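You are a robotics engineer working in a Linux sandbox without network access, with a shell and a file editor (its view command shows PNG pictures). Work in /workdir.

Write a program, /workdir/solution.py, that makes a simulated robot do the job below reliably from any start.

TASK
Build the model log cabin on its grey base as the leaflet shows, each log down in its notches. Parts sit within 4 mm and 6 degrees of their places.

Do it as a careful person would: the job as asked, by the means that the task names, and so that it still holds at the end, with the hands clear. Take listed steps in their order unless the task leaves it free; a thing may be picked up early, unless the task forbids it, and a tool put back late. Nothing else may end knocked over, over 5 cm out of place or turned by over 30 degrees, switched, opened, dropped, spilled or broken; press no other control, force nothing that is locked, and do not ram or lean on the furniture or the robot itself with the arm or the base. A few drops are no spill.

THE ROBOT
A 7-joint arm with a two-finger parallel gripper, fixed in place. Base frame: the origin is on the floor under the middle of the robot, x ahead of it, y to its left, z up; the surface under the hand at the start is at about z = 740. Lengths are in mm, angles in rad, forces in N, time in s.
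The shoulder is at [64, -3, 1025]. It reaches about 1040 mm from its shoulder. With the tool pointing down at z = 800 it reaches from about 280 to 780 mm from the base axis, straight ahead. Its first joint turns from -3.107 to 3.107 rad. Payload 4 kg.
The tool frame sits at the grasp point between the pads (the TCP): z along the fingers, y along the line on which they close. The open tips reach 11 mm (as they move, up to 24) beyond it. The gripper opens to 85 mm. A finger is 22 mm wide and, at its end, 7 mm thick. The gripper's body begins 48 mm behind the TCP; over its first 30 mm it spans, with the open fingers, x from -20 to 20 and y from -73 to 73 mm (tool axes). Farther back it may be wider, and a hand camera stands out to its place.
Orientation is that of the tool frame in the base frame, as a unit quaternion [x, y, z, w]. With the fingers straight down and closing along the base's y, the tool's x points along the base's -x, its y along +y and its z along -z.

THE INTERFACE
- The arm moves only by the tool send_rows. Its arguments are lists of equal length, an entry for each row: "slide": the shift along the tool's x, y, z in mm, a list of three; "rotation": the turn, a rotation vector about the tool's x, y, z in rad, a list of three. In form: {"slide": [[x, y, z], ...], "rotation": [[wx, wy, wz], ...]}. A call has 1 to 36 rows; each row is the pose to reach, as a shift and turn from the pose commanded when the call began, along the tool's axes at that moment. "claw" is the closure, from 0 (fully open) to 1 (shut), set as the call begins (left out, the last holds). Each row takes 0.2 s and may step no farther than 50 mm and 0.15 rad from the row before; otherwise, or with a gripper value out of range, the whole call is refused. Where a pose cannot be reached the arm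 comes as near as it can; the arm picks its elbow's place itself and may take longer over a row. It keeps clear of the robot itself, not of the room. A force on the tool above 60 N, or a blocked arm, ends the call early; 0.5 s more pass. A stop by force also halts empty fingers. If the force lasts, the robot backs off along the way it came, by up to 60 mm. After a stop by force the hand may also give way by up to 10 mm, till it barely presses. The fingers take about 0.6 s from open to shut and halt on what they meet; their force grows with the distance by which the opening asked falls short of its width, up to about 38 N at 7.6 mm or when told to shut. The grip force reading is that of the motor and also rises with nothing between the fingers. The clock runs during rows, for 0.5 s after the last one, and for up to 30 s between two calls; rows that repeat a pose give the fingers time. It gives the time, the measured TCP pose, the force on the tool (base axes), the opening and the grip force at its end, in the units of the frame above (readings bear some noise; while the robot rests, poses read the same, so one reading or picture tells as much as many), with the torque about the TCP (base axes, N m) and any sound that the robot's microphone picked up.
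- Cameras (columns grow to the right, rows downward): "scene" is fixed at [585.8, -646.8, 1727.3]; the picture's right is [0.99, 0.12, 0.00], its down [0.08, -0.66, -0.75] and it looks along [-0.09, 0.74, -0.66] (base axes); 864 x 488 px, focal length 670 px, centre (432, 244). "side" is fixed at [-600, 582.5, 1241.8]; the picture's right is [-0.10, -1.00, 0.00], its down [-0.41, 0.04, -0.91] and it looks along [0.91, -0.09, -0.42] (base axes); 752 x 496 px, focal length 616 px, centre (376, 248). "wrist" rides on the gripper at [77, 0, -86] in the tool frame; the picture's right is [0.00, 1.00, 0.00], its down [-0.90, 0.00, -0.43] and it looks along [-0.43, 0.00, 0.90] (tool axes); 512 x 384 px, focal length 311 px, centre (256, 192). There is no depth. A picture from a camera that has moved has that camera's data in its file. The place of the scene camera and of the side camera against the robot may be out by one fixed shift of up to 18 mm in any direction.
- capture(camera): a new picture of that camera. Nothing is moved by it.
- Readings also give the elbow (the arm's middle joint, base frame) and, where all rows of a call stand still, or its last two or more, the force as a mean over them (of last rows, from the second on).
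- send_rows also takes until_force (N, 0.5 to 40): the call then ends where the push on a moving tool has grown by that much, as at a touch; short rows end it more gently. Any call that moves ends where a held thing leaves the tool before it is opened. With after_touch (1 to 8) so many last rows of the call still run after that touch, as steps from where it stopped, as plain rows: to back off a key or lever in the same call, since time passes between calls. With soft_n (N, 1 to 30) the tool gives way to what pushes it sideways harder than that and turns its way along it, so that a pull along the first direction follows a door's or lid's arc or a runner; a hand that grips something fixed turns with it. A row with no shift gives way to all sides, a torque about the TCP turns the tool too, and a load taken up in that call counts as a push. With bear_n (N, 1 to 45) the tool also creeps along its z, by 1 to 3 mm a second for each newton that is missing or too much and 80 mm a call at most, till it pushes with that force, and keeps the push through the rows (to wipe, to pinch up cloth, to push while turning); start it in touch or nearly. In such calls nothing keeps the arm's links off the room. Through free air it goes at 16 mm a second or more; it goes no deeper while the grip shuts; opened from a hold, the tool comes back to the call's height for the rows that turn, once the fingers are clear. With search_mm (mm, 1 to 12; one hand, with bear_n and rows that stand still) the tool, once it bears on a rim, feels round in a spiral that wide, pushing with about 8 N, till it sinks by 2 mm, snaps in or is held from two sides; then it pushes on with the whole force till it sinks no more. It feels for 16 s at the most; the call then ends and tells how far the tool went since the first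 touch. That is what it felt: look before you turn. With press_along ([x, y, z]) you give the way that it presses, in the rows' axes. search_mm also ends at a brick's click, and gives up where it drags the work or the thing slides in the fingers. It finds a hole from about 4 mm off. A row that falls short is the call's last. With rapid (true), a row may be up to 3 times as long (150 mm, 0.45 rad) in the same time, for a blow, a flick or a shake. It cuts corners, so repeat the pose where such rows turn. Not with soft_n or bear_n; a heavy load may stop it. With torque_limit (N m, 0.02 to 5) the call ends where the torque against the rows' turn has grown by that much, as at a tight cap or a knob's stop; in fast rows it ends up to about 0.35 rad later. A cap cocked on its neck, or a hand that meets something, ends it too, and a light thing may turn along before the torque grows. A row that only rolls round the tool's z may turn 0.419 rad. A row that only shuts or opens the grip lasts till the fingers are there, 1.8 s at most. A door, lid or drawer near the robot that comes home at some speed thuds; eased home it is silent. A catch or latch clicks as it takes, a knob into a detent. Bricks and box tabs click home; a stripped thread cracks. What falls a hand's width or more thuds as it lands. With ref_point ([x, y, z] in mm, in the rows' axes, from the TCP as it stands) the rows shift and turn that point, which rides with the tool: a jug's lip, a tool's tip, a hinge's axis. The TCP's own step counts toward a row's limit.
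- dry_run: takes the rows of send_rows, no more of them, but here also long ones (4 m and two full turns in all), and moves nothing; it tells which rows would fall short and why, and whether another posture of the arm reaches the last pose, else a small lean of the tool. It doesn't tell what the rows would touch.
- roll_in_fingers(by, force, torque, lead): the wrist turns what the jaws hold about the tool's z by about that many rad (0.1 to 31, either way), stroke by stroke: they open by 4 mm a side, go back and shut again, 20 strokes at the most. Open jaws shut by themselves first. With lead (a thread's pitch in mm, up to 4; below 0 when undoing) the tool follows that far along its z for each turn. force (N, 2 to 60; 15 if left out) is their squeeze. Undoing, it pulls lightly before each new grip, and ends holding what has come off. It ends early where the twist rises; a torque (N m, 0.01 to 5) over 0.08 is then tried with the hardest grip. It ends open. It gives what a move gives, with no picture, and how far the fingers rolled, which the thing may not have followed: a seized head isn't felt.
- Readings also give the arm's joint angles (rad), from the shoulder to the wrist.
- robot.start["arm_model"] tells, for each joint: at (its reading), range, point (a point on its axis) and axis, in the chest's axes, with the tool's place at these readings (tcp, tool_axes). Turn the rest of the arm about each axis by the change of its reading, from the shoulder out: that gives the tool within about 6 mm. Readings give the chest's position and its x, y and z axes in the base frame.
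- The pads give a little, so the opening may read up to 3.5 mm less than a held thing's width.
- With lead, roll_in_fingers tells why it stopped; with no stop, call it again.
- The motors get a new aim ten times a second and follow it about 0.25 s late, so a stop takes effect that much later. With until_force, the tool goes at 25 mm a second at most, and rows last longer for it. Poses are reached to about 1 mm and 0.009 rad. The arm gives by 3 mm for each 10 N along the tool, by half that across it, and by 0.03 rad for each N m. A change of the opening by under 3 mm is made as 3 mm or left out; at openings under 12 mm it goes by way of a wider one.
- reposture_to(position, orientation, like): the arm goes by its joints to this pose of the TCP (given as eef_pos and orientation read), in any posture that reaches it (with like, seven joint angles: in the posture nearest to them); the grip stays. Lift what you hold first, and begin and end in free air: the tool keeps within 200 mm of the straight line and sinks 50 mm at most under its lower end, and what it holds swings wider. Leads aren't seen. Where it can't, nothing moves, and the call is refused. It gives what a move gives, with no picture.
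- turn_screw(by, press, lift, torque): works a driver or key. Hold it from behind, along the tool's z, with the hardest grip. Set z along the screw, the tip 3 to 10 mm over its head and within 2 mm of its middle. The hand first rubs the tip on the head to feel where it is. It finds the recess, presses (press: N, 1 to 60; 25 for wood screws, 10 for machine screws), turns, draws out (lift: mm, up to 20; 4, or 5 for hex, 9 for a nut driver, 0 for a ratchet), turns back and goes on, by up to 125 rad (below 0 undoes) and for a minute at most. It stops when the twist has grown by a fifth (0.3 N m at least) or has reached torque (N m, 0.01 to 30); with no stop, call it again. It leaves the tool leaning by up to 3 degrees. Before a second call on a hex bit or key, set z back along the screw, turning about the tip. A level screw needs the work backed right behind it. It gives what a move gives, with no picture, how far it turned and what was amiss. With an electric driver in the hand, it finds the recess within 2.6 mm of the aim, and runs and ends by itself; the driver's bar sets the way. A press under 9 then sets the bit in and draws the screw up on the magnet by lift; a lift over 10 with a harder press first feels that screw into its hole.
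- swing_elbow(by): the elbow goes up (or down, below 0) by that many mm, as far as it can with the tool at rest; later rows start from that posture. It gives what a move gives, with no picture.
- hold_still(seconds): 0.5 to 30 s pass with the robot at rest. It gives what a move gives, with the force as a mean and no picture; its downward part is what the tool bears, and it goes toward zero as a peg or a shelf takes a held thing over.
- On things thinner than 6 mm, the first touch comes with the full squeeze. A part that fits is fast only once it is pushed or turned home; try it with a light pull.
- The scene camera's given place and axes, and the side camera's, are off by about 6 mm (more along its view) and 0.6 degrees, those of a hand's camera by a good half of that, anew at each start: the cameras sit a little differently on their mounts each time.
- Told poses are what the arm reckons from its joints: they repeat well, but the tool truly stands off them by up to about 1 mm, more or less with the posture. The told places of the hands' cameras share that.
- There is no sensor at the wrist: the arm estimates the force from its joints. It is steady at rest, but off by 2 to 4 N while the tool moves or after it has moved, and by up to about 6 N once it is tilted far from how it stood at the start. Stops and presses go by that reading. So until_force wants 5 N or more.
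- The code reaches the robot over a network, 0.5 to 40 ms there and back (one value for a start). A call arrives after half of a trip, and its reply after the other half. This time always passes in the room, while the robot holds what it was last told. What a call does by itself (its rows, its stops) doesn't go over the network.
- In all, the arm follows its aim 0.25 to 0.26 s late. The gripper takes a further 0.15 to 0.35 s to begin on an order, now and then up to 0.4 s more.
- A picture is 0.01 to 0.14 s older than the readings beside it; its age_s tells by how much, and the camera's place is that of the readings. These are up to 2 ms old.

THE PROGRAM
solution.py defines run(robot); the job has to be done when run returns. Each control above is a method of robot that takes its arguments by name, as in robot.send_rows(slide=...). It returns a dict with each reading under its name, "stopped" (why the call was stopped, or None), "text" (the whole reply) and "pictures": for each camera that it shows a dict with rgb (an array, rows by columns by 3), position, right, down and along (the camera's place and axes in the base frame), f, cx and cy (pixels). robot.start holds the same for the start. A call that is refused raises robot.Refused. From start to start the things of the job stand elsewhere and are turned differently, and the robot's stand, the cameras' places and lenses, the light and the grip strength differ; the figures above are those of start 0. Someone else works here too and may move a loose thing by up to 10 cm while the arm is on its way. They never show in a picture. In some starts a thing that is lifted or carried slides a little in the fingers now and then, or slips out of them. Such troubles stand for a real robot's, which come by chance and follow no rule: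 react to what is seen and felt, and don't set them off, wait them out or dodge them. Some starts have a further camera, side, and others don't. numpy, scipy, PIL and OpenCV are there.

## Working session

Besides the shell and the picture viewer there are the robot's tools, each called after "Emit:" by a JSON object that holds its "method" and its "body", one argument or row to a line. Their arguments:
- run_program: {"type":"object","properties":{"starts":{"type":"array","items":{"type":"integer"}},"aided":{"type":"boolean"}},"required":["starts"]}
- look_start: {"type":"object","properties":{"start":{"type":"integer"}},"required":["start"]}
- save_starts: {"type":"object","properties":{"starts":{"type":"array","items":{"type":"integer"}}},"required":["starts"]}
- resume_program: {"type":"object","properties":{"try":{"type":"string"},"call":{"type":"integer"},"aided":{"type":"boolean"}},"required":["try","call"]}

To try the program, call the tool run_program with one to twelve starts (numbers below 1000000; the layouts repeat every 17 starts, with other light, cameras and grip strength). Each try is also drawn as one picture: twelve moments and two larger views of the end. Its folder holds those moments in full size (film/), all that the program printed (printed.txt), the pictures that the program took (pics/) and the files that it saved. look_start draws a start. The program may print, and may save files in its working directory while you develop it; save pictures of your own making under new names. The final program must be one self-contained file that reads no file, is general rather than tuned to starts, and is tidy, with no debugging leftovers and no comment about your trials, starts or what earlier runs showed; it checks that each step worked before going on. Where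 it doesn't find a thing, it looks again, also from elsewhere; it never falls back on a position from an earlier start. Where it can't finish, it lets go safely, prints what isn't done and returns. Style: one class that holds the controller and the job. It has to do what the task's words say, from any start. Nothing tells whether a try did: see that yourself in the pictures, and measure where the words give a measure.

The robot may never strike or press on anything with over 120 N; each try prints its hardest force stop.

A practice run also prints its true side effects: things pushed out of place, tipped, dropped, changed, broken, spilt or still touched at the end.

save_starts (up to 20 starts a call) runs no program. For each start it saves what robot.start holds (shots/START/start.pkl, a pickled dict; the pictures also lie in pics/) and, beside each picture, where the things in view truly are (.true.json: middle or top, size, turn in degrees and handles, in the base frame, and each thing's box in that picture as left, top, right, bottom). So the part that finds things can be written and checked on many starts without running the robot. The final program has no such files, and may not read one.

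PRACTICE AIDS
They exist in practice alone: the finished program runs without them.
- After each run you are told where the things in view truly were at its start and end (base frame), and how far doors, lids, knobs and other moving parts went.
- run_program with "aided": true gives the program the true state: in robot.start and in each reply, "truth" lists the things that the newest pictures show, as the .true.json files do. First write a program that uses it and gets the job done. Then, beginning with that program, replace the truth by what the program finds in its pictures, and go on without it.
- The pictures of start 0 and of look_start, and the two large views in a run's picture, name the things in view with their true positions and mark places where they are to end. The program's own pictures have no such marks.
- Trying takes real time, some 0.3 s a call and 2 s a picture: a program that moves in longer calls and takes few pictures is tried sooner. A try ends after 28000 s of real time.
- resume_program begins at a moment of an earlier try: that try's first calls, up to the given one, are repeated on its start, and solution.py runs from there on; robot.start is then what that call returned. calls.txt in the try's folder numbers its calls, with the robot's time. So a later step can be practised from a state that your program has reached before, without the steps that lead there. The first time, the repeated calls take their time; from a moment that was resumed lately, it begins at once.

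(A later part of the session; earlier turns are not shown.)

View /workdir/runs/020_start30/film.png

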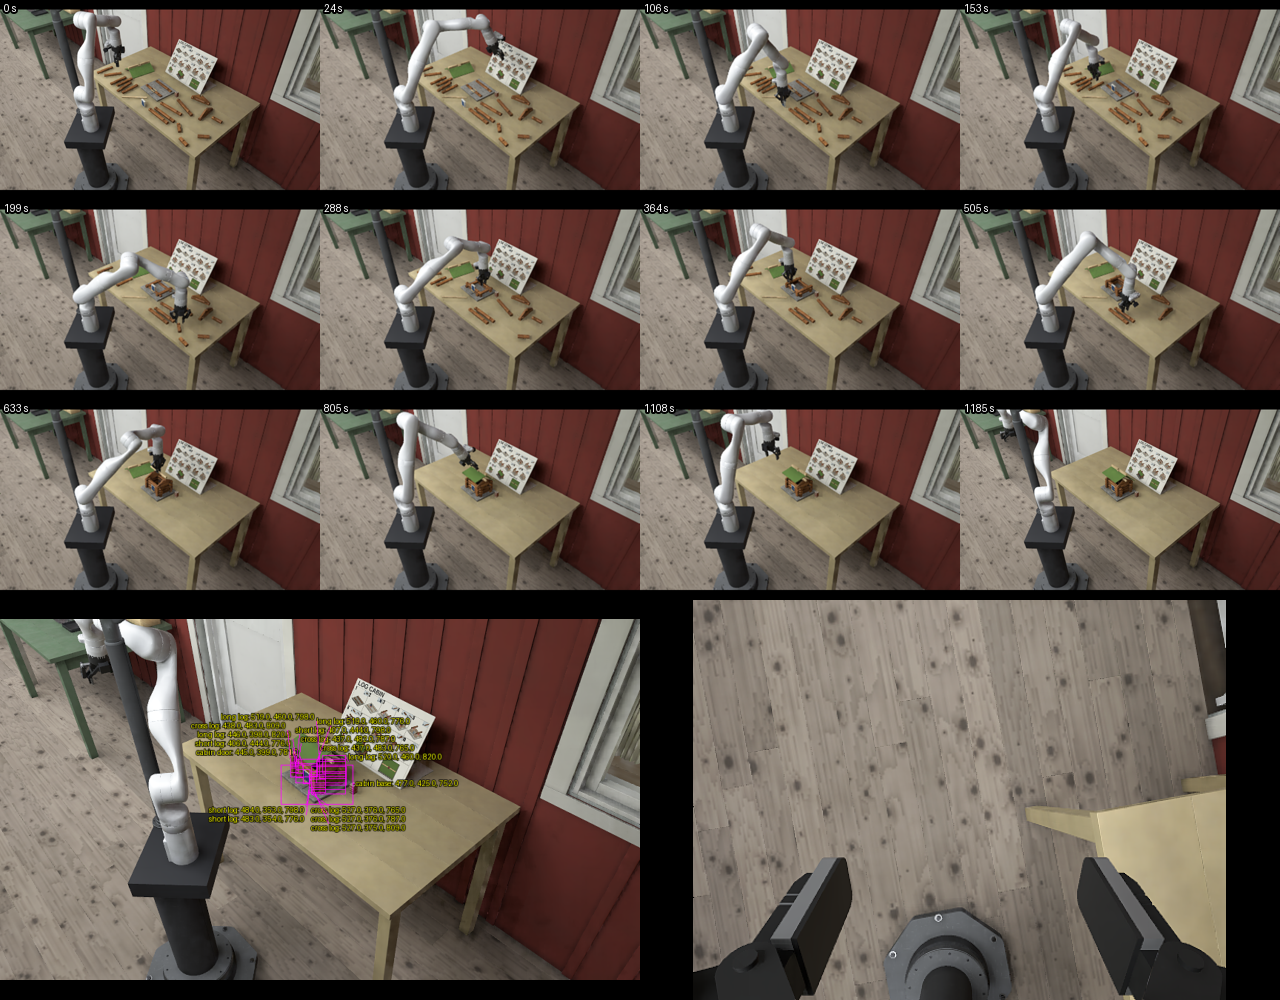

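```bash
cd /workdir/dev && cat rp.py && python rp.py 020_start30 1.2 476 478 480 482 && cat ../src/c_vision.py | sed -n 150,384p
```

```text
from lib import *
class Trace:
    def __init__(s,run):
        s.start,s.log,s.states=pickle.load(open(sorted(glob.glob(f'/workdir/runs/{run}*/trace.pkl'))[0],'rb'))
    def state(s,n,tag=None,first=False):
        c=[x for x in s.states if x['n']<=n and (tag is None or x['tag'].strip()==tag)]
        if first: c=[x for x in c if x['n']==c[-1]['n']]; return c[0]
        return c[-1]
    def reading(s,n):
        for name,k,o in s.log[:n][::-1]:
            if 'opening' in o and name!='capture': return o
        return s.start
    def view(s,n,st=None):
        st=st or s.state(n); name,k,o=s.log[n-1]; assert name=='capture',name
        p=o['pictures']['wrist']; v=make_view(p,s.reading(n)['opening'],st.get('mount',np.eye(4)),st['lens']); v.rgb=p['rgb']; v.colours=colours(v,st['tint']); return v
    def things(s,st):
        L=[]
        for k,T,h,p in st['things']:
            t=thing(k,T); t.held=h; t.place=p; L.append(t)
        return L
    def builder(s,n,st=None):
        st=st or s.state(n); b=CabinBuilder(Record(start=s.start)); b.lens,b.tint,b.level,b.outline=st['lens'],st['tint'],st['level'],st['outline']
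        b.things=s.things(st); b.base=next(x for x in b.things if x.kind=='base'); b.reading=s.reading(n); b.aim=b.tool()
        h=[x for x in b.things if x.held]
        if h: b.held=Record(part=h[0],seat=st['seat'],taken=st['seat'],width=st.get('width') or 22)
        b.bearings=st.get('bearings')
        for sl,(i,m) in zip(b.slots,st.get('slots',[])): sl.part=None if i is None else b.things[i]; sl.meant=m
        return b
    def draw(s,n,k=1.25,st=None):
        st=st or s.state(n); v=s.view(n,st); L=s.things(st)
        im=drawv(v,v.rgb,L,L,k); cv2.putText(im,str(n),(5,18),0,.6,(255,255,0),2); return im
if __name__=='__main__':
    t=Trace(sys.argv[1]); ims=[t.draw(int(n),float(sys.argv[2])) for n in sys.argv[3:]]
    c=2 if len(ims)>1 else 1
    while len(ims)%c: ims.append(ims[0]*0)
    cv2.imwrite('/workdir/tmp/o.png',np.vstack([np.hstack(ims[i:i+c]) for i in range(0,len(ims),c)])[...,::-1])
    return turns, np.where(heights < heights.min(0) + 2.5, lifts, np.nan)


def candidates(kind, turn, plan, outline, most, fallen):
    """The poses within an outline at which the colours in a plan suit a part best, standing or as it has fallen."""
    lying = resting(kind, turn, 0)
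    points = probes(kind, lying)
    size = np.ptp(points[:, :2], axis=0)
    shades, shade = np.unique(points[:, 3].astype(int), return_inverse=True)
    layers = int((points[:, 2].max() + fallen * (plan.relief.max() + 30)) / 8) + 2
    maps = np.array([plan_view(plan, colour, 8 * layer) for colour in shades for layer in range(layers)])
    area = np.zeros(maps[0].shape, np.uint8)
    cv2.fillConvexPoly(area, ((outline - plan.corner) / plan.step).astype(np.int32), 1)
    stride = int(np.clip(size.min() / 14, 1 + fallen, 3))
    likely = cv2.dilate(maps[shade[0] * layers:][:layers].max(0), np.ones((stride * 3,) * 2)) > 0.05
    seeds = np.argwhere((likely & (cv2.erode(area, np.ones((9, 9))) > 0))[::stride, ::stride])[:, ::-1] * stride
    cells = seeds @ (1, plan.size[0])
    period = PI if any(apart(turn @ A @ inv(turn), turned(z=PI))[1] < 0.1 for A in KINDS[kind].alike) else 2 * PI
    yaws = np.arange(0, period, min(0.2, 1.5 * stride * plan.step / norm(points[:, :2]).max()))
    scores, poses = np.zeros((len(yaws), len(seeds))), np.zeros((len(yaws), len(seeds), 2), np.float32)
    settled = []
    for i, yaw in enumerate(yaws):
        turns, lifts = settle(kind, lying, yaw, plan, cells) if fallen else ([turned(z=yaw)], np.zeros((1, len(cells))))
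        settled.append(turns)
        for k, lift in enumerate(lifts):
            use, moved = np.flatnonzero(np.isfinite(lift)), apply(turns[k], points[:, :3])
            layer = np.clip((moved[:, 2] + (lift[use, None] if fallen else 0)) / 8 + 0.5, 0, layers - 1).astype(int)
            offsets = (moved[:, :2] / plan.step).round().astype(int) @ (1, plan.size[0])
            score = maps.take(cells[use, None] + offsets + (shade * layers + layer) * maps[0].size, mode='clip')
            score = score @ points[:, 4].astype(np.float32)
            better = use[score > scores[i, use]]
            scores[i, use] = np.maximum(scores[i, use], score)
            poses[i, better] = np.c_[np.full(len(better), k), lift[better]]
    found = []
    while len(found) < most and scores.size and scores.max() > 0.1:
        i, j = np.unravel_index(scores.argmax(), scores.shape)
        k, lift = poses[i, j]
        found.append(flat(*(plan.corner + seeds[j] * plan.step), plan.level + lift) @ settled[i][int(k)] @ lying)
        along, across = apply(turned(z=-yaws[i]), np.c_[seeds - seeds[j], seeds[:, 0]] * plan.step).T[:2]
        near = (0.1, 0.25, 0.2) if fallen else (0.4, 0.5, 0.8)
        scores[np.ix_(np.abs(wrap(yaws - yaws[i], period)) < near[2],
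                      (np.abs(along) < near[0] * size[0]) & (np.abs(across) < near[1] * size[1]))] = 0
    return found


# ---------------------------------------------------------------- edges

def visible_edges(view, part, others):
    """Points on a part's edges that a view should show, and how their pixels follow a shift of the points."""
    shape, A = part.shape, inv(view.eye) @ part.T
    seen = apply(A, shape.points)
    pixel = project(view, seen)
    index = np.flatnonzero((seen[:, 2] > 20) & (np.abs(pixel - view.centre) < view.centre - 4).all(1))
    if not any(other is view.hand for other in others):
        index = index[view.open[pixel[index, 1].astype(int), pixel[index, 0].astype(int)] > 0]
    eye, ray = view.eye[:3, 3], part.T[:3, 3] - view.eye[:3, 3]
    for other in [part] + [x for x in others if x is not part]:
        off = other.T[:3, 3] - eye
        if len(index) and norm(off - ray * np.clip(off @ ray / (ray @ ray), 0, 1)) < shape.radius + other.shape.radius:
            into = inv(other.T)
            index = index[~hidden(other.shape, apply(into, eye), apply(into @ part.T, shape.points[index]))]
    seen, pixel = seen[index], pixel[index]
    tangent = project(view, seen + shape.along[index] @ A[:3, :3].T) - pixel
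    length = norm(tangent) + 1e-9
    tangent /= length[:, None]
    normal = np.c_[-tangent[:, 1], tangent[:, 0]]
    sides = ((project(view, seen[:, None] + shape.sides[index] @ A[:3, :3].T) - pixel[:, None]) * normal[:, None]).sum(2)
    outline = sides[:, 0] * sides[:, 1] > 0
    keep = (length > 0.3 * view.f / seen[:, 2]) & (outline | (np.abs(sides).min(1) > 2.5))
    rate = np.c_[normal, -(normal * seen[:, :2]).sum(1) / seen[:, 2]] * view.f / seen[:, 2:]
    return Record(view=view, pixel=pixel[keep], tangent=tangent[keep], normal=normal[keep], outline=outline[keep],
                  point=apply(view.eye, seen[keep]), rate=rate[keep] @ view.eye[:3, :3].T)


def all_edges(views, parts, others):
    found = [visible_edges(view, part, others) for view in views for part in parts]
    return [edges for edges in found if len(edges.pixel)]


def jacobian(edges, frame):
    """Pixels across the edges for each unit of a twist that is given in a frame."""
    rate = edges.rate @ frame[:3, :3]
    return np.c_[rate, np.cross(apply(inv(frame), edges.point), rate)]


def strength(edges, reach):
    """How strong an edge of the right direction is, from 0 to 1, at half pixels across each point."""
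    offsets = np.arange(-reach - 1, reach + 1.01, 0.5)
    across = edges.pixel[:, None] + edges.normal[:, None] * offsets[:, None]
    before, at, after = (cv2.remap(edges.view.image, (across + k * edges.tangent[:, None]).astype(np.float32), None,
                                   cv2.INTER_LINEAR, borderMode=cv2.BORDER_REPLICATE) for k in (-1.5, 0, 1.5))
    mean = (before + at + after) / 3
    step = norm(mean[:, 4:] - mean[:, :-4])
    clean = np.maximum(step - norm((after - before)[:, 2:-2]) * 2 / 3, 0)
    return step, clean / (clean + 0.15)


def nearest_edge(edges, reach):
    """The offset in pixels from each point to the likeliest edge in the picture, and that edge's strength."""
    step, power = strength(edges, reach + 0.5)
    a, b, c = step[:, :-2], step[:, 1:-1], step[:, 2:]
    offsets = np.arange(-reach, reach + 0.01, 0.5)
    power = np.where((b >= a) & (b > c), power[:, 1:-1], 0)
    best = np.arange(len(power)), (power * np.exp(-0.5 * (offsets / (0.6 * reach)) ** 2)).argmax(1)
    return offsets[best[1]] + 0.25 * (a - c)[best] / np.minimum((a - 2 * b + c)[best], -1e-6), power[best]


def shift(parts, frame, change):
    """Moves parts together by a twist that is given in a frame."""
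    motion = frame @ untwist(change) @ inv(frame)
    for part in parts:
        part.T = motion @ part.T


def best_change(found, jacobians, spread):
    """The twist within about the spread that lays most points on edges, by a search that narrows."""
    J = np.vstack(jacobians).astype(np.float32)
    reach = int(np.clip(2.5 * np.percentile(norm(J * spread), 90), 3, 45))
    power = np.vstack([strength(edges, reach)[1] * (1 + edges.outline[:, None]) for edges in found])
    power = cv2.GaussianBlur(power.astype(np.float32), (7, 1), 1.2)
    power = np.pad(np.maximum(power - power.mean(1, keepdims=True), 0), ((0, 0), (1, 1)))
    rate = np.abs(J[:, :3]) / norm(J[:, :3])[:, None]
    weight = (rate ** 2 / ((rate ** 2).sum(0) + 8) ** 0.7).sum(1)
    random = np.random.default_rng(0)
    use = random.permutation(len(J))[:500]
    J, power, weight = J[use], power[use], weight[use]
    best = np.zeros((1, 6))
    for scale, keep in ((1, 40), (0.4, 20), (0.15, 8), (0.06, 1)):
        tries = np.vstack([best, np.repeat(best, 1200 // len(best), 0) + random.normal(size=(1200, 6)) * spread * scale])
        column = np.clip(2 * (tries.astype(np.float32) @ J.T + reach) + 1.5, 0, power.shape[1] - 1).astype(int)
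        score = power[np.arange(len(J)), column] @ weight
        best = tries[np.argsort(-score * (1 - 0.01 * ((tries / np.maximum(spread, 1e-9)) ** 2).sum(1)))[:keep]]
    return best[0]


def normal_equations(edges, J, reach):
    offset, power = nearest_edge(edges, reach)
    weight = 0.5 * power * (power > 0.15) / (1 + (4 * offset / reach) ** 2) ** 2
    return J.T @ (J * weight[:, None]), J.T @ (weight * offset)


def fit(views, parts, others, spread, frame=None, rounds=1):
    """Moves parts as one body onto their edges in the views. The spread is a twist in the frame (or the first part's)."""
    frame = parts[0].T if frame is None else frame
    spread, start, H = np.maximum(spread, 1e-6), parts[0].T, np.zeros((6, 6))
    for reach in [0] * rounds + [3] + [2] * 6:
        found = all_edges(views, parts, others)
        if not found:
            break
        jacobians = [jacobian(edges, frame) for edges in found]
        if reach:
            H, b = (sum(x) for x in zip(*(normal_equations(e, J, reach) for e, J in zip(found, jacobians))))
            so_far = twist(inv(frame) @ parts[0].T @ inv(start) @ frame)
            change = np.linalg.solve(H + np.diag(spread ** -2), b - so_far / spread ** 2)
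            shift(parts, frame, 1.3 * change)
            if reach == 2 and norm(change * (1, 1, 1, 80, 80, 80)) < 0.05:
                break
        else:
            shift(parts, frame, best_change(found, jacobians, spread))
    return H


def refit(views, parts, others, narrow, wide, frame):
    """Fits parts close to where they are thought to be, or farther off where the edges clearly say so."""
    start, results = [part.T for part in parts], []
    for spread, rounds, bonus in ((narrow, 0, 0.06), (wide, 2, 0)):
        for part, T in zip(parts, start):
            part.T = T
        fit(views, parts, others, np.array(spread), frame, rounds)
        results.append((evidence(views, parts, others, 0.25 - bonus), [part.T for part in parts]))
    for part, T in zip(parts, max(results, key=lambda result: result[0])[1]):
        part.T = T


def agreement(views, part, others):
    """How well a part lies on edges in the views, lengthwise and crosswise, and how much of it they show."""
    hits, total = np.zeros(3), np.zeros(3)
    for edges in all_edges(views, [part], others):
        offset, power = nearest_edge(edges, 2)
        rate = edges.rate @ part.T[:3, :3]
        weight = (rate / norm(rate)[:, None]) ** 4 * (1 + edges.outline[:, None])
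        hits += (power * np.exp(-0.5 * (offset / 0.9) ** 2)) @ weight
        total += weight.sum(0)
    share = total / (total + 6)
    return np.exp(share @ np.log(hits / (total + 1e-9) + 0.02) / (share.sum() + 1e-9)) * (total.sum() > 0), total.sum()


def evidence(views, parts, others, usual=0.25):
    """How much of the parts' edges the views show, beyond what is usual by chance."""
    total = 0.0
    for edges in all_edges(views, parts, others):
        offset, power = nearest_edge(edges, 2)
        total += (power * np.exp(-0.5 * (offset / 0.9) ** 2) - usual).sum()
    return total


def colour_shares(views, part, others):
    """How much of the part's colour the views show inside its silhouette, and how much round it."""
    sums, cross = np.zeros((2, 2)), np.ones((3, 3))
    near = [x for x in others if norm(x.T[:2, 3] - part.T[:2, 3]) < part.shape.radius + x.shape.radius + 50]
    for view in views:
        mask = silhouette(view, [part])
        if mask.any():
            free, colour = unexplained(view, near), view.colours[..., KINDS[part.kind].colour]
            inner = cv2.erode(mask, cross) > 0
            outer = cv2.dilate(mask, cross, iterations=5) > cv2.dilate(mask, cross)
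            sums += [(colour[area & free].sum(), (area & free).sum()) for area in (inner, outer)]
    return (sums[:, 0] + 0.5 * 20) / (sums[:, 1] + 20)


def contrast(views, part, others):
    return np.subtract(*colour_shares(views, part, others))


def calibrate(views, base, lens):
    """The camera's true seat against its told one, from several views of the base; moves the base to suit."""
    sights = []
    for view in views:
        seen = thing('base', base.T)
        H = fit([view], [seen], [], np.array([5, 5, 6, 0.015, 0.015, 0.015]), rounds=2)
        score, shown = agreement([view], seen, [])
        if shown > 150:
            wobble = np.diag([0.3, 0.3, 0.3, 0.001, 0.001, 0.001]) ** 2
            weight = np.linalg.cholesky(inv(inv(H + 1e-6 * np.eye(6)) + wobble)).T
            sights.append((view.told, inv(view.eye) @ seen.T, weight))
    level = flat(*base.T[:2, 3], TABLE, yaw_of(base.T))
    prior = np.array([4, 4, 12, 0.01, 0.01, 0.01, 30, 30, 0.7, 0.001, 0.001, 0.2])

    def misfit(x):
        return np.concatenate([weight @ twist(inv(told @ untwist(x[:6]) @ seen) @ level @ untwist(x[6:]))
                               for told, seen, weight in sights] + [x / prior])

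    x = least_squares(misfit, np.r_[twist(lens), np.zeros(6)], x_scale=prior, loss='cauchy', f_scale=2.5).x
    base.T = flat(*(level @ untwist(x[6:]))[:3, 3], yaw_of(level) + x[11])
    return untwist(x[:6])
```

View /workdir/tmp/o.png

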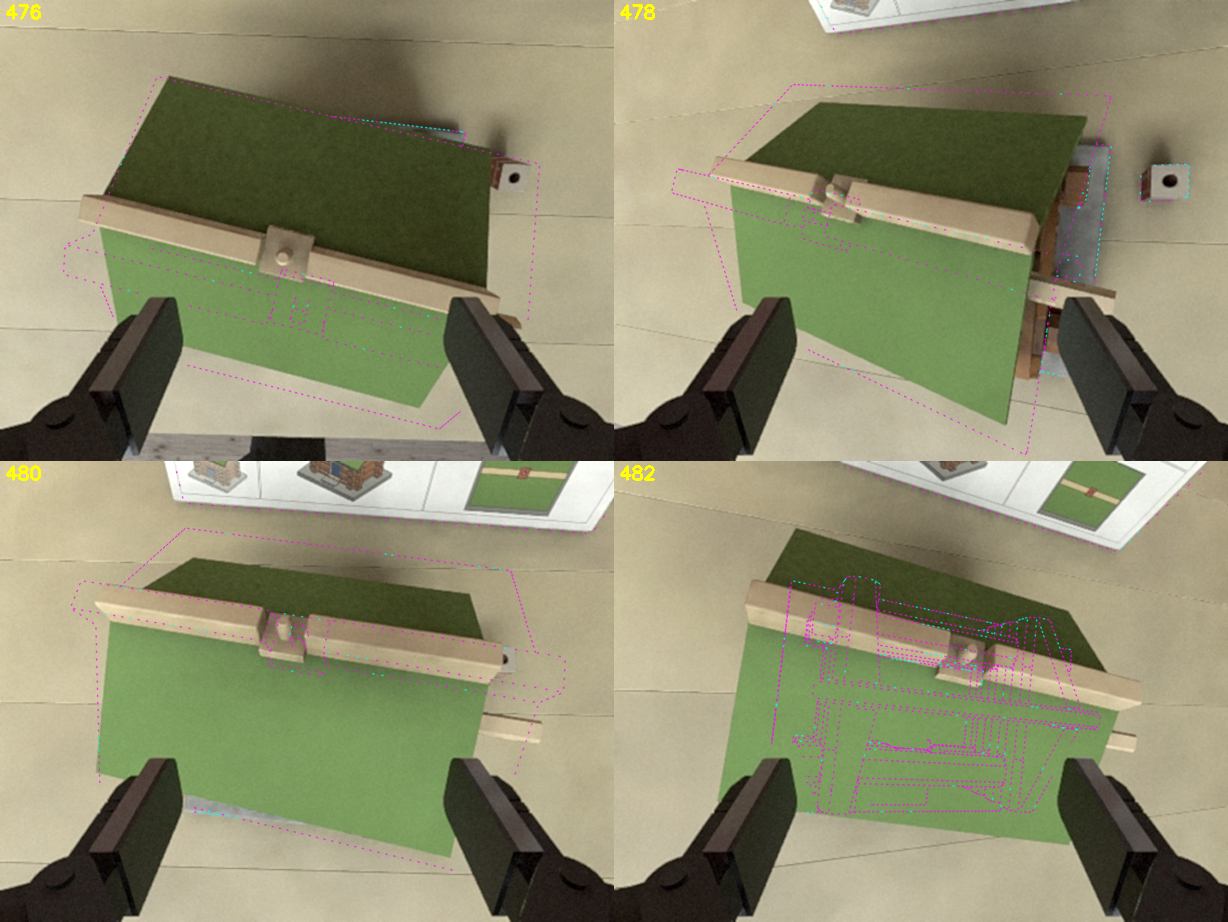

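```bash
cd /workdir && sed -n 1,150p src/c_vision.py
```

```text
# ---------------------------------------------------------------- pictures

def told_pose(picture):
    axes = np.column_stack([picture['right'], picture['down'], picture['along']])
    return pose(picture['position'], Rotation.from_matrix(axes).as_rotvec())


def make_view(picture, opening, mount, lens):
    """A wrist picture as brightness and two tints, with the poses of the camera and the tool."""
    told = told_pose(picture) @ mount
    tones = np.log(cv2.GaussianBlur(np.asarray(picture['rgb'], np.float32), (0, 0), 0.6) + 10)
    red, green, blue = cv2.split(tones)
    view = Record(told=told, f=picture['f'], centre=np.array([picture['cx'], picture['cy']]) - 0.5,
                  image=cv2.merge([(red + green + blue) / 3, 2.5 * (red - green), 1.5 * (green - blue)]),
                  hand=Record(shape=hand_shape(round(opening), 2.0), T=told @ inv(MOUNT)))
    set_lens(view, lens)
    return view


def set_lens(view, lens):
    """Puts a view's camera at its true seat, and marks where the fingers leave the view open."""
    view.eye, view.open = view.told @ lens, np.ones(view.image.shape[:2], np.uint8)
    for piece in view.hand.shape.pieces[:8]:
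        outline = project(view, apply(inv(MOUNT @ lens), piece))
        cv2.fillConvexPoly(view.open, cv2.convexHull(outline.astype(np.int32)), 0)


def project(view, points):
    """Pixels of points that are given in the camera's frame."""
    return view.f * points[..., :2] / np.maximum(points[..., 2:], 1.0) + view.centre


def table_tint(views):
    """The commonest yellowish tint in the pictures."""
    tints = np.vstack([view.image[::4, ::4, 1:][view.open[::4, ::4] > 0] for view in views])
    tints = tints[tints[:, 1] > np.percentile(tints[:, 1], 50)]
    tint = np.median(tints, axis=0)
    for width in (0.3, 0.2, 0.1, 0.1):
        tint = tints[norm(tints - tint) < width].mean(0)
    return tint


def colours(view, tint):
    """For each pixel, how much it is of each colour; the last layer tells where the hand leaves the view open."""
    image = cv2.GaussianBlur(view.image, (0, 0), 0.8)
    light, tints = image[..., 0], image[..., 1:] - tint.astype(np.float32)
    for width in (0.3, 0.2):
        plain = ramp(-norm(tints), -width, -width / 2) * view.open
        tints -= cv2.blur(tints * plain[..., None], (91, 91)) / (cv2.blur(plain, (91, 91)) + 0.05)[..., None]
    red, yellow = cv2.split(tints)
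    brown = ramp(red, 0.25, 0.55) * ramp(yellow, -0.45, -0.25)
    green = ramp(-red, 0.25, 0.55) * ramp(yellow, -0.3, -0.1)
    cool = ramp(-yellow, 0.12, 0.3) * ramp(-red, -0.7, -0.4)
    plain = ramp(-np.abs(red - 0.05), -0.35, -0.2) * ramp(yellow, -0.3, -0.15)
    wide = np.ones((int(7000 / max(view.eye[2, 3] - TABLE, 150)),) * 2)
    around = cv2.dilate(cv2.erode(cv2.blur(light, (5, 5)) * (plain > 0.3), wide), wide, iterations=3)
    pale = plain * ramp(light - around, -0.01, 0.08) * (around > 0)
    layers = [brown, green, cool * ramp(red, -1.0, -0.7), cool, ramp(norm(tints), 0.08, 0.22), pale, np.ones_like(light)]
    return np.dstack(layers).astype(np.float32) * view.open[..., None]


def silhouette(view, parts, colour=None):
    """Where the parts lie in a view, or only their pieces of one colour."""
    mask = np.zeros(view.open.shape, np.uint8)
    for part in parts:
        A = inv(view.eye) @ part.T
        for piece, paint in zip(part.shape.pieces, KINDS[part.kind].paint):
            seen = apply(A, piece)
            if colour in (None, paint) and seen[:, 2].min() > 10:
                cv2.fillConvexPoly(mask, cv2.convexHull((8 * project(view, seen)).astype(np.int32)), 1, shift=3)
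    return mask


def unexplained(view, known):
    """The pixels that are in open view and that no known thing accounts for."""
    explained = np.zeros_like(view.open)
    for colour in {paint for part in known for paint in KINDS[part.kind].paint}:
        explained |= cv2.dilate(silhouette(view, known, colour), np.ones((3, 3))) & (view.colours[..., colour] > 0.1)
    return view.open > cv2.dilate(explained, np.ones((3, 3)))


def make_plan(views, known, level):
    """A grid over what the views show, with the heights of the known things and the colours that they leave."""
    eyes = np.array([view.eye[:2, 3] for view in views])
    plan = Record(views=views, colours=[view.colours * unexplained(view, known)[..., None] for view in views],
                  corner=eyes.min(0) - 420, step=2.0, level=level, size=np.ptp(eyes, axis=0).astype(int) // 2 + 420)
    relief = np.zeros(plan.size[::-1], np.float32)
    for part in known:
        if part.kind != 'leaflet':
            points = apply(part.T, cloud_of(part.kind))
            cells = np.clip(((points[:, :2] - plan.corner) / plan.step).round().astype(int), 0, plan.size - 1)
            np.maximum.at(relief, (cells[:, 1], cells[:, 0]), points[:, 2] - level)
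    plan.relief = cv2.morphologyEx(relief, cv2.MORPH_CLOSE, np.ones((3, 3)))
    return plan


def plan_view(plan, colour, height):
    """Where on a level plane the views show a colour (1), another one (-1) or nothing (0)."""
    plane = np.array([[plan.step, 0, plan.corner[0]], [0, plan.step, plan.corner[1]],
                      [0, 0, plan.level + height], [0, 0, 1]])
    total = 0
    for view, layers in zip(plan.views, plan.colours):
        optics = np.array([[view.f, 0, view.centre[0]], [0, view.f, view.centre[1]], [0, 0, 1]])
        total = total + cv2.warpPerspective(layers[..., [colour, ANY]].copy(), optics @ inv(view.eye)[:3] @ plane,
                                            plan.size.tolist(), flags=cv2.INTER_LINEAR | cv2.WARP_INVERSE_MAP)
    return (2 * total[..., 0] - total[..., 1]) / (total[..., 1] + 0.7)


def probes(kind, lying):
    """Points (x, y, z, colour, weight) that tell a part at rest by its colour, on it and round it."""
    shape, colour = shape_of(kind), KINDS[kind].colour
    if kind == 'leaflet':
        groups = [(box(np.arange(-200, 201, 25), [y], [2 * y]), colour, 1 / 3) for y in (10, 20, 30)]
        groups += [(box([s * 225], (10,), (20,)), colour, -0.2) for s in (1, -1)]
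        groups += [(box(np.arange(-200, 201, 25), (-10,), (0,)), colour, -0.6)]
    else:
        low, high = (f(apply(lying, shape.corners), axis=0) for f in (np.min, np.max))
        inset = np.minimum(4, (high - low) / 3)
        xs, ys = (np.linspace(low[i] + inset[i], high[i] - inset[i], int(np.clip((high - low)[i] / 8, 3, 9)))
                  for i in (0, 1))
        columns = box(xs, ys, np.arange(high[2], 0, -1.0) - 0.5).reshape(len(xs) * len(ys), -1, 3)
        inside = depth(shape, apply(inv(lying), columns)) > 0
        tops = columns[np.arange(len(columns)), inside.argmax(1)][inside.any(1)]
        z = [tops[:, 2].min()]
        groups = [(np.vstack([tops, tops * (1, 1, 0.5)]) if colour == ODD else tops, colour, 1.0)]
        for i, s in itertools.product((0, 1), (0, 1)):
            out = [(low[i] - 4, high[i] + 4)[s]]
            side = box(xs, out, z) if i else box(out, ys, z)
            groups += [(side, colour, -0.3)] + [(side, ODD, -0.1)] * (colour == PALE)
    return np.vstack([np.c_[points, np.full((len(points), 2), (c, w / len(points)))] for points, c, w in groups])


def settle(kind, lying, yaw, plan, cells):
    """How a part would come to lie on the known things if dropped over each cell: tilts, and lifts for each."""
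    under = apply(lying, shape_of(kind).wire)
    centre, slim = under.mean(0), np.ptp(under[:, 1]) < 30
    under = under[under[:, 2] <= centre[2]]
    under = under[np.argsort(under[:, 0])[::1 + len(under) // 40]]
    pitches = both_ways(0, 0.08, 0.16, 0.26, 0.38, 0.52, 0.7, 0.9)
    turns = [turned(z=yaw) @ turned(roll, pitch) for pitch in pitches
             for roll in ((0,) if slim else both_ways(0, 0.2, 0.45, 0.75)) if not roll or pitch in pitches[::2]]
    lifts = []
    for turn in turns:
        points = apply(turn, under).astype(np.float32)
        offsets = (points[:, :2] / plan.step).round().astype(int) @ (1, plan.size[0])
        lifts.append((plan.relief.take(cells + offsets[:, None], mode='clip') - points[:, 2:]).max(0))
    heights = np.array(lifts) + [[apply(turn, centre)[2]] for turn in turns]
    return turns, np.where(heights < heights.min(0) + 2.5, lifts, np.nan)
```

```bash
cd /workdir && cat src/a_geo.py src/b_parts.py
```

```text
"""Builds the model log cabin on its base, step by step as the leaflet shows.

Every part is a union of convex pieces. The wrist camera finds a part by its colour in plan views
of the table and then fits its edges. The same models serve to choose grasps that keep clear.
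Lengths are in mm and angles in rad.
"""
import itertools
from contextlib import suppress
from functools import lru_cache
from types import SimpleNamespace as Record

import cv2
import numpy as np
from scipy.ndimage import minimum_filter1d
from scipy.optimize import least_squares
from scipy.spatial import ConvexHull, cKDTree
from scipy.spatial.transform import Rotation

PI = np.pi
TABLE = 740.0


# ---------------------------------------------------------------- geometry

def pose(position=(0, 0, 0), turn=(0, 0, 0)):
    """A 4 x 4 pose from a position and a rotation vector."""
    T = np.eye(4)
    T[:3, :3] = cv2.Rodrigues(np.array(turn, float))[0]
    T[:3, 3] = position
    return T


def flat(x, y, z, yaw=0.0):
    """A level pose."""
    return pose((x, y, z), (0, 0, yaw))


def turned(x=0.0, y=0.0, z=0.0):
    return pose(turn=(x, y, z))


def apply(T, points):
    return np.asarray(points) @ T[:3, :3].T + T[:3, 3]


def inv(T):
    return np.linalg.inv(T)


def norm(v, axis=-1):
    return np.linalg.norm(v, axis=axis)


def twist(T):
    """Position and rotation vector of a pose."""
    return np.r_[T[:3, 3], Rotation.from_matrix(T[:3, :3]).as_rotvec()]


def untwist(change):
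    return pose(change[:3], change[3:])


def apart(A, B):
    """Distance and angle between two poses."""
    change = twist(inv(A) @ B)
    return norm(change[:3]), norm(change[3:])


def yaw_of(T):
    return np.arctan2(T[1, 0], T[0, 0])


def heading(angle):
    return np.array([np.cos(angle), np.sin(angle), 0])


def ramp(x, low, high):
    return np.clip((x - low) / (high - low), 0, 1)


def wrap(angle, period=2 * PI):
    return (angle + period / 2) % period - period / 2


def box(xs, ys, zs):
    return np.array(list(itertools.product(xs, ys, zs)), float)


def bar(xs, section):
    """A prism along x with the given (y, z) section."""
    return np.array([(x, y, z) for x in xs for y, z in section], float)


def solid(pieces, step=4.0):
    """A union of convex pieces: their planes, and points along the union's edges."""
    planes, edges = [], []
    for corners in pieces:
        faces = ConvexHull(corners).equations
        faces = faces[np.unique(faces.round(3) + 0.0, axis=0, return_index=True)[1]]
        planes.append(faces)
        on = np.abs(corners @ faces[:, :3].T + faces[:, 3]) < 1e-2
        for i, j in itertools.combinations(range(len(corners)), 2):
            length = norm(corners[j] - corners[i])
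            if (on[i] & on[j]).sum() >= 2 and length > 2.5:
                n = max(2, round(length / step))
                along = (corners[j] - corners[i]) / length
                edges += [np.r_[corners[i] + along * length * (k + 0.5) / n, along] for k in range(n)]
    most = max(map(len, planes))
    shape = Record(pieces=pieces, corners=np.vstack(pieces),
                   planes=np.array([np.resize(p, (most, 4)) for p in planes]).swapaxes(0, 1))
    shape.radius = norm(shape.corners).max()
    edges = np.array(edges)
    edges = edges[np.unique(edges[:, :3].round(1), axis=0, return_index=True)[1]]
    points, along = edges[:, :3], edges[:, 3:]

    # An edge between two pieces that lie flush is none; of the others, keep the faces on both sides.
    u = np.cross(along, (0.31, 0.57, 0.76))
    u /= norm(u)[:, None]
    turn = np.linspace(0, 2 * PI, 72, endpoint=False)[:, None]
    ring = u[:, None] * np.cos(turn) + np.cross(along, u)[:, None] * np.sin(turn)
    inside = depth(shape, points[:, None] + 0.2 * ring) > -1e-6
    count = inside.sum(1)
    real = (np.abs(count - 36) > 3) & (count < 70) & (count > 0)
    rows = np.arange(len(points))
    sides = np.stack([ring[rows, (inside & ~np.roll(inside, k, 1)).argmax(1)] for k in (1, -1)], 1)
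    reach = np.arange(0.5, 6.1, 0.5)
    level = depth(shape, points[:, None, None] + sides[:, :, None] * reach[:, None])
    width = 0.5 + 0.5 * np.cumprod(np.abs(level) < 0.1 + 0.09 * reach, axis=2).sum(2)
    shape.points, shape.along, shape.sides = points[real], along[real], (sides * width[..., None])[real]
    shape.wire = np.vstack([shape.points, np.unique(shape.corners, axis=0), [piece.mean(0) for piece in pieces]])
    return shape


def depth(shape, points):
    """How deep the points lie in a solid; below zero outside."""
    heights = shape.planes[..., :3] @ points.reshape(-1, 3).T + shape.planes[..., 3:]
    return -heights.max(0).min(0).reshape(points.shape[:-1])


def hidden(shape, eye, points, slack=0.4):
    """Which of the points a solid hides from the eye (all in the solid's frame)."""
    start = (shape.planes[..., :3] @ eye + shape.planes[..., 3] + slack * 0.2)[..., None]
    rate = shape.planes[..., :3] @ (points - eye).T
    rate[np.abs(rate) < 1e-9] = 1e-9
    t = -start / rate
    enter = np.where(rate < 0, t, 0).max(0)
    leave = np.where(rate > 0, t, 9).min(0)
    return ((enter < leave) & (enter < 1 - slack / norm(points - eye))).any(0)


def gap(shape, T, things, most=20.0):
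    """The least distance from a solid at T to the things, up to `most`; below zero where they overlap."""
    for thing in things:
        A = inv(thing.T) @ T
        if norm(A[:3, 3]) < shape.radius + thing.shape.radius + most:
            for body, points in ((thing.shape, apply(A, shape.wire)), (shape, apply(inv(A), thing.shape.wire))):
                near = ((points > body.corners.min(0) - most) & (points < body.corners.max(0) + most)).all(1)
                if near.any():
                    most = min(most, -depth(body, points[near]).max())
                if most < -3:
                    return most
    return most


# ---------------------------------------------------------------- the kit

BROWN, GREEN, GREY, COOL, ODD, PALE, ANY = range(7)


def chamfered(y, z, cut):
    """A rectangular section with its corners cut off."""
    return [(s * a, t * b) for a, b in ((y, z - cut), (y - cut, z)) for s in (1, -1) for t in (1, -1)]


def log_pieces(start, end, notches, half=False):
    """The pieces of a log along x, notched from above and below."""
    xs = [start] + [x + s * 12.5 for x in notches for s in (-1, 1)] + [end]
    sections = [chamfered(11, 11, 4.8), list(itertools.product((-11, 11), (-5.5, 5.5)))]
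    if half:
        sections = [[p for p in section if p[1] > 0] + [(11, 0), (-11, 0)] for section in sections]
    return [bar(xs[i:i + 2], sections[i % 2]) for i in range(len(xs) - 1)]


def base_pieces():
    pieces = [box((-111.7, 111.7), (-99.7, 87.7), (0, 13.8)), box((-26, 26), (-92, -68), (13.8, 19))]
    for y, sill in ((48, (-96, 96, (-70, 70))), (-48, (-96, -23.5, (-70,))), (-48, (23.5, 96, (70,)))):
        pieces += [piece + (0, y, 14) for piece in log_pieces(*sill, half=True)]
    return pieces + [box((-22, 22), (-48 + s * 7, -48 + s * 15), (13.8, 22.7)) for s in (1, -1)]


def gable_pieces():
    outline = (74, 11), (74, 11.7), (7.2, 11), (7.2, 50.6)
    slopes = [np.array([(s * x, y, z) for x, z in outline for y in (-6, 6)]) for s in (1, -1)]
    return log_pieces(-74, 74, (-48, 48)) + slopes + [box((-7.2, 7.2), (-6, 6), (11, 36.5))]


def roof_pieces():
    slopes = [bar((-104, 104), [(0, 49), (0, 54), (s * 85.5, 0), (s * 85.5, 4.6)]) for s in (1, -1)]
    ridge = [box((s * 12.5, s * 104), (-7, 7), (50, 68)) for s in (1, -1)]
    return slopes + ridge + [box((-12.2, 12.2), (-12.2, 12.2), (49, 55.7)), box((-3, 3), (-3, 3), (55, 67))]


def door_pieces():
    return [np.vstack([box((-22, 22), (-6, 6), (-25.7, 25.7)), box((-20.7, 20.7), (-4.7, 4.7), (-27, 27))])]


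def leaflet_pieces():
    return [bar((-208.5, 208.5), [(0, 0), (3, 0), (139, 269), (142, 269)]), box((-208.5, 208.5), (3, 190), (0, 2))]


def both_ways(*values):
    return sorted({s * value for value in values for s in (1, -1)}, key=abs)


def rest(width, xs, at, low, turn=turned(), cost=0.0, roll=0.0, sway=0.0, shallow=(0, 4)):
    """A way in which a part lies stably, `turn` away from upright, and how it is held from above then.

    It is `width` thick between the fingers, and held at one of `xs` and the height `at`, with the tips no lower
    than `low`. Closing fingers right it by up to `roll`; let go, it rights itself by up to `sway`.
    """
    return Record(width=width, xs=xs, at=at, low=low, turn=turn, cost=cost, roll=roll, sway=sway, shallow=shallow)


def kind_of(pieces, count, colour, least, alike=(turned(),), rests=(), paint=ANY, twins=(turned(),),
            lead=0, slack=0.08, sure=0.32, vague=0):
    """A kind of part. From the score `least` it counts as seen, and from `sure` as seen in its place.

    Its pieces account for the colours `paint`. The turns `alike` leave it the same, the turns `twins` nearly so.
    It meets its seat `lead` above its place, and may be let go there rolled by `slack`. Colour alone leaves its
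    heading open by `vague`.
    """
    return Record(pieces=pieces, count=count, colour=colour, least=least, alike=np.array(alike), rests=rests, sure=sure,
                  paint=np.resize(paint, len(pieces)), twins=np.array(twins), lead=lead, slack=slack, vague=vague)


def kind_of_log(half, notches, count, xs):
    rests = [rest(22, xs, 0, -8.5, roll=0.42, sway=0.4), rest(22, xs, 0, -8.5, turned(PI / 2), 8, shallow=(0, 4, 10))]
    rests += [rest(24, xs, 0, -4, turned(s * PI / 4), 4, shallow=(0, 3)) for s in (1, -1)]
    alike, ends = (OVER, HALF_TURN[:1]) if len(notches) == 2 else (OVER[::2], HALF_TURN)
    return kind_of(log_pieces(-half, half, notches), count, BROWN, 0.24, alike, rests, BROWN,
                   [way.turn @ end for way in rests for end in ends], 5.5, 0.16)


HALF_TURN = [turned(), turned(z=PI)]
OVER = [A @ B for B in (turned(), turned(PI)) for A in HALF_TURN]
KINDS = {
    'base': kind_of(base_pieces(), 1, GREY, 0.1, paint=[GREY] * 2 + [BROWN] * 11 + [ANY] * 2),
    'leaflet': kind_of(leaflet_pieces(), 1, COOL, 0.05),
    'roof': kind_of(roof_pieces(), 1, GREEN, 0.18, HALF_TURN,
                    [rest(14, both_ways(26, 36), 63, 53, roll=0.42, sway=0.08)], [GREEN] * 2 + [ANY] * 4, lead=8),
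    'gable': kind_of(gable_pieces(), 2, BROWN, 0.24, HALF_TURN,
                     [rest(12, both_ways(0, 14), 29, 16, roll=0.42, sway=0.08),
                      rest(61, (0,), 0, -4.5, pose((0, 19.5, 0), (PI / 2, 0, 0)), 8, shallow=(0, 2))], BROWN, lead=5.5),
    'long log': kind_of_log(96, (-70, 70), 4, both_ways(0, 20, 40)),
    'cross log': kind_of_log(74, (-48, 48), 6, both_ways(0, 11, 22)),
    'short log': kind_of_log(36.5, (10.5,), 4, (-14, -9)),
    'beam': kind_of([bar((-96, 96), chamfered(6, 6, 1.7))], 1, PALE, 0.125,
                    [A @ turned(k * PI / 2) for k in range(4) for A in HALF_TURN],
                    [rest(12, both_ways(0, 20, 40), 1, -3.7, roll=0.42, sway=0.4)], lead=13, sure=0.19),
    'door': kind_of(door_pieces(), 1, COOL, 0.12, OVER,
                    [rest(12, (0,), 15, 2, roll=0.42), rest(12, both_ways(12), 10, -3, turned(y=PI / 2), 8),
                     rest(44, both_ways(12), 0, -4.5, turned(z=PI / 2) @ turned(PI / 2), 8, shallow=(0,))],
                    lead=9, vague=0.3),
    'chimney': kind_of([box((-10.9, 10.9), (-10.9, 10.9), (-20, 20))], 1, ODD, 0.18,
                       [turned(z=k * PI / 2) @ A for A in OVER[::2] for k in range(4)],
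                       [rest(22, (0,), 11, 0, roll=0.42, sway=0.16),
                        rest(22, both_ways(8), 0, -8.5, turned(y=PI / 2), 8)], lead=12.5, slack=0, sure=0.4, vague=0.52),
}


def leaflet_slots():
    """The places on the base, whose door side is -y, in the order of the leaflet's steps."""
    def across(kind, z):
        return [(kind, flat(x, 0, z, PI / 2)) for x in (-70, 70)]

    def walls(z):
        return [('short log', flat(-59.5, -48, z, PI)), ('short log', flat(59.5, -48, z)), ('long log', flat(0, 48, z))]

    steps = [[('door', flat(0, -48, 41))], across('cross log', 25), walls(36), across('cross log', 47), walls(58),
             across('cross log', 69), [('long log', flat(0, y, 80)) for y in (-48, 48)], across('gable', 91),
             [('beam', flat(0, 0, 134))], [('roof', flat(0, 0, 97.6))], [('chimney', flat(0, 0, 173.3))]]
    return [Record(kind=kind, place=place, step=n, part=None, meant=place, tries=0)
            for n, step in enumerate(steps, 1) for kind, place in step]


@lru_cache(maxsize=None)
def shape_of(kind):
    return solid(KINDS[kind].pieces, 12.0 if kind == 'leaflet' else 4.0)


@lru_cache(maxsize=None)
def cloud_of(kind):
    """Points that fill a part."""
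    shape = shape_of(kind)
    grid = box(*(np.linspace(low, high, int((high - low) / 3) + 2)
                 for low, high in zip(shape.corners.min(0), shape.corners.max(0))))
    return grid[depth(shape, grid) > -0.3]


def thing(kind, T):
    """A part at a pose. `place` is its pose on the base once it is built in; `votes` weigh its `twins`."""
    return Record(kind=kind, shape=shape_of(kind), T=T, place=None, twins=np.eye(4)[None], votes=np.zeros(1),
                  doubtful=False)


def resting(kind, T, level):
    """The pose T, raised or lowered till the part touches the level."""
    return flat(0, 0, level - apply(T, shape_of(kind).corners)[:, 2].min()) @ T


def play(kind, length):
    """A twist in a part's frame by which its corners move about so far."""
    size = np.ptp(shape_of(kind).corners, axis=0) / 2
    return np.r_[[length] * 3, np.minimum(0.06 * length, length / norm(size * (1 - np.eye(3))))]


# ---------------------------------------------------------------- the hand

UPPER_ARM, FOREARM, HAND, SPAN = 420.8, 314.4, 309.5, 728.0
OPENINGS = (0, 8.8, 12.4, 17.2, 21.2, 25.2, 29.2, 34.4, 42.4, 51.2, 68.4, 85.2)
CLAWS = (1, 0.9, 0.85, 0.8, 0.75, 0.7, 0.65, 0.6, 0.5, 0.4, 0.2, 0)
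TILTS = both_ways(0, 0.1, 0.2, 0.32, 0.45, 0.6, 0.8)
DOWN = turned(PI)
MOUNT = pose((76.8, 0, -86.1), (0, -0.4448, 0)) @ turned(z=PI / 2)


def finger_tip(opening):
    """How far the finger tips reach beyond the TCP."""
    return np.sqrt(57.5 ** 2 - (opening / 2 - 5.5) ** 2) - 34


@lru_cache(maxsize=None)
def hand_shape(opening, grow=0.0):
    """The fingers, their links and the gripper's body; unless grown, also the camera and the wrist."""
    tip, pieces = finger_tip(opening), []
    for s in (1, -1):
        def level(x, out, z):
            return box((-x - grow, x + grow), (s * (opening / 2 - grow), s * (opening / 2 + out + grow)), (z,))
        pieces += [np.vstack([level(11, 7, tip + grow), level(11, 7, tip - 38)]),
                   np.vstack([level(7, 11, tip - 6.5), level(7, 13.5, tip - 12), level(9, 31, tip - 47)]),
                   np.vstack([level(19.5, 14, tip - 39), box((-19.5, 19.5), (s * 8, s * 22), (-75,))]),
                   np.vstack([level(14, 31, tip - 46), box((-14, 14), (s * 10, s * 70), (-70,))])]
    pieces += [box((-20, 20), (-25, 25), (-48, -70)), box((-20, 20), (-70, 70), (-70, -100))]
    if not grow:
        pieces += [box((-60, 97), (-45, 45), (-84, -170)), box((-45, 45), (-45, 45), (-170, -330))]
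    return solid(pieces, 8.0)


def lowest(shape, T):
    """The height of a solid's lowest point, for one pose or many."""
    return (T[..., 2, :3] @ shape.corners.T).min(-1) + T[..., 2, 3]


def too_flat(T):
    """Infinite for tool poses that lean too far to work near a table."""
    return np.where(T[..., 2, 2] < -0.65, 0, np.inf)


@lru_cache(maxsize=None)
def table_poses(kind):
    """The poses in which a part may be let go on a table at height 0, and what speaks against each."""
    found = [(resting(kind, turned(roll) @ way.turn @ A, 0), way.cost + 4 * abs(roll))
             for way in KINDS[kind].rests for roll in both_ways(*np.arange(0, way.sway + 0.01, 0.08))
             for A in KINDS[kind].alike]
    return [np.array(column) for column in zip(*found)]


def lay_down(kind, held, width):
    """The best pose in which a grip can leave a part on a table at height 0, and what speaks against it."""
    poses, costs = table_poses(kind)
    lifts = np.maximum(-1.5 - lowest(hand_shape(width + 5), poses @ held), 0)
    costs = costs + 0.7 * lifts + too_flat(poses @ held)
    return flat(0, 0, lifts[costs.argmin()]) @ poses[costs.argmin()], costs.min()


@lru_cache(maxsize=None)
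def grips(kind):
    """Ways to hold a part: the tool's pose in its frame while taking it and once held, and their costs."""
    found = []
    for way in KINDS[kind].rests:
        tips = box((-9.5, 9.5), (-way.width / 2 - 11, way.width / 2 + 11), (0,))
        for x, pitch, roll, flip, shallow in itertools.product(
                way.xs, np.linspace(-0.8, 0.8, 17), both_ways(*np.arange(0, way.roll + 0.01, 0.06)), (0, PI), way.shallow):
            centre = pose((x, 0, way.at))
            take = centre @ turned(roll) @ turned(y=pitch) @ turned(z=flip) @ DOWN
            beyond = (way.low + shallow - 2 * abs(roll) - apply(take, tips)[:, 2].min()) / take[2, 2]
            if beyond > (-6 if way.cost else -0.5):
                take = take @ pose((0, 0, beyond - finger_tip(way.width)))
                held = inv(way.turn) @ centre @ turned(-roll) @ inv(centre) @ take
                cost = 1.5 * abs(pitch) + 8 * abs(roll) + 0.1 * shallow + abs(abs(x) - abs(way.xs[0])) / 40
                found.append((inv(way.turn) @ take, held, way.width, cost, lay_down(kind, held, way.width)[1]))
    return Record(**dict(zip(('take', 'held', 'width', 'cost', 'aside'), map(np.array, zip(*found)))))
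```

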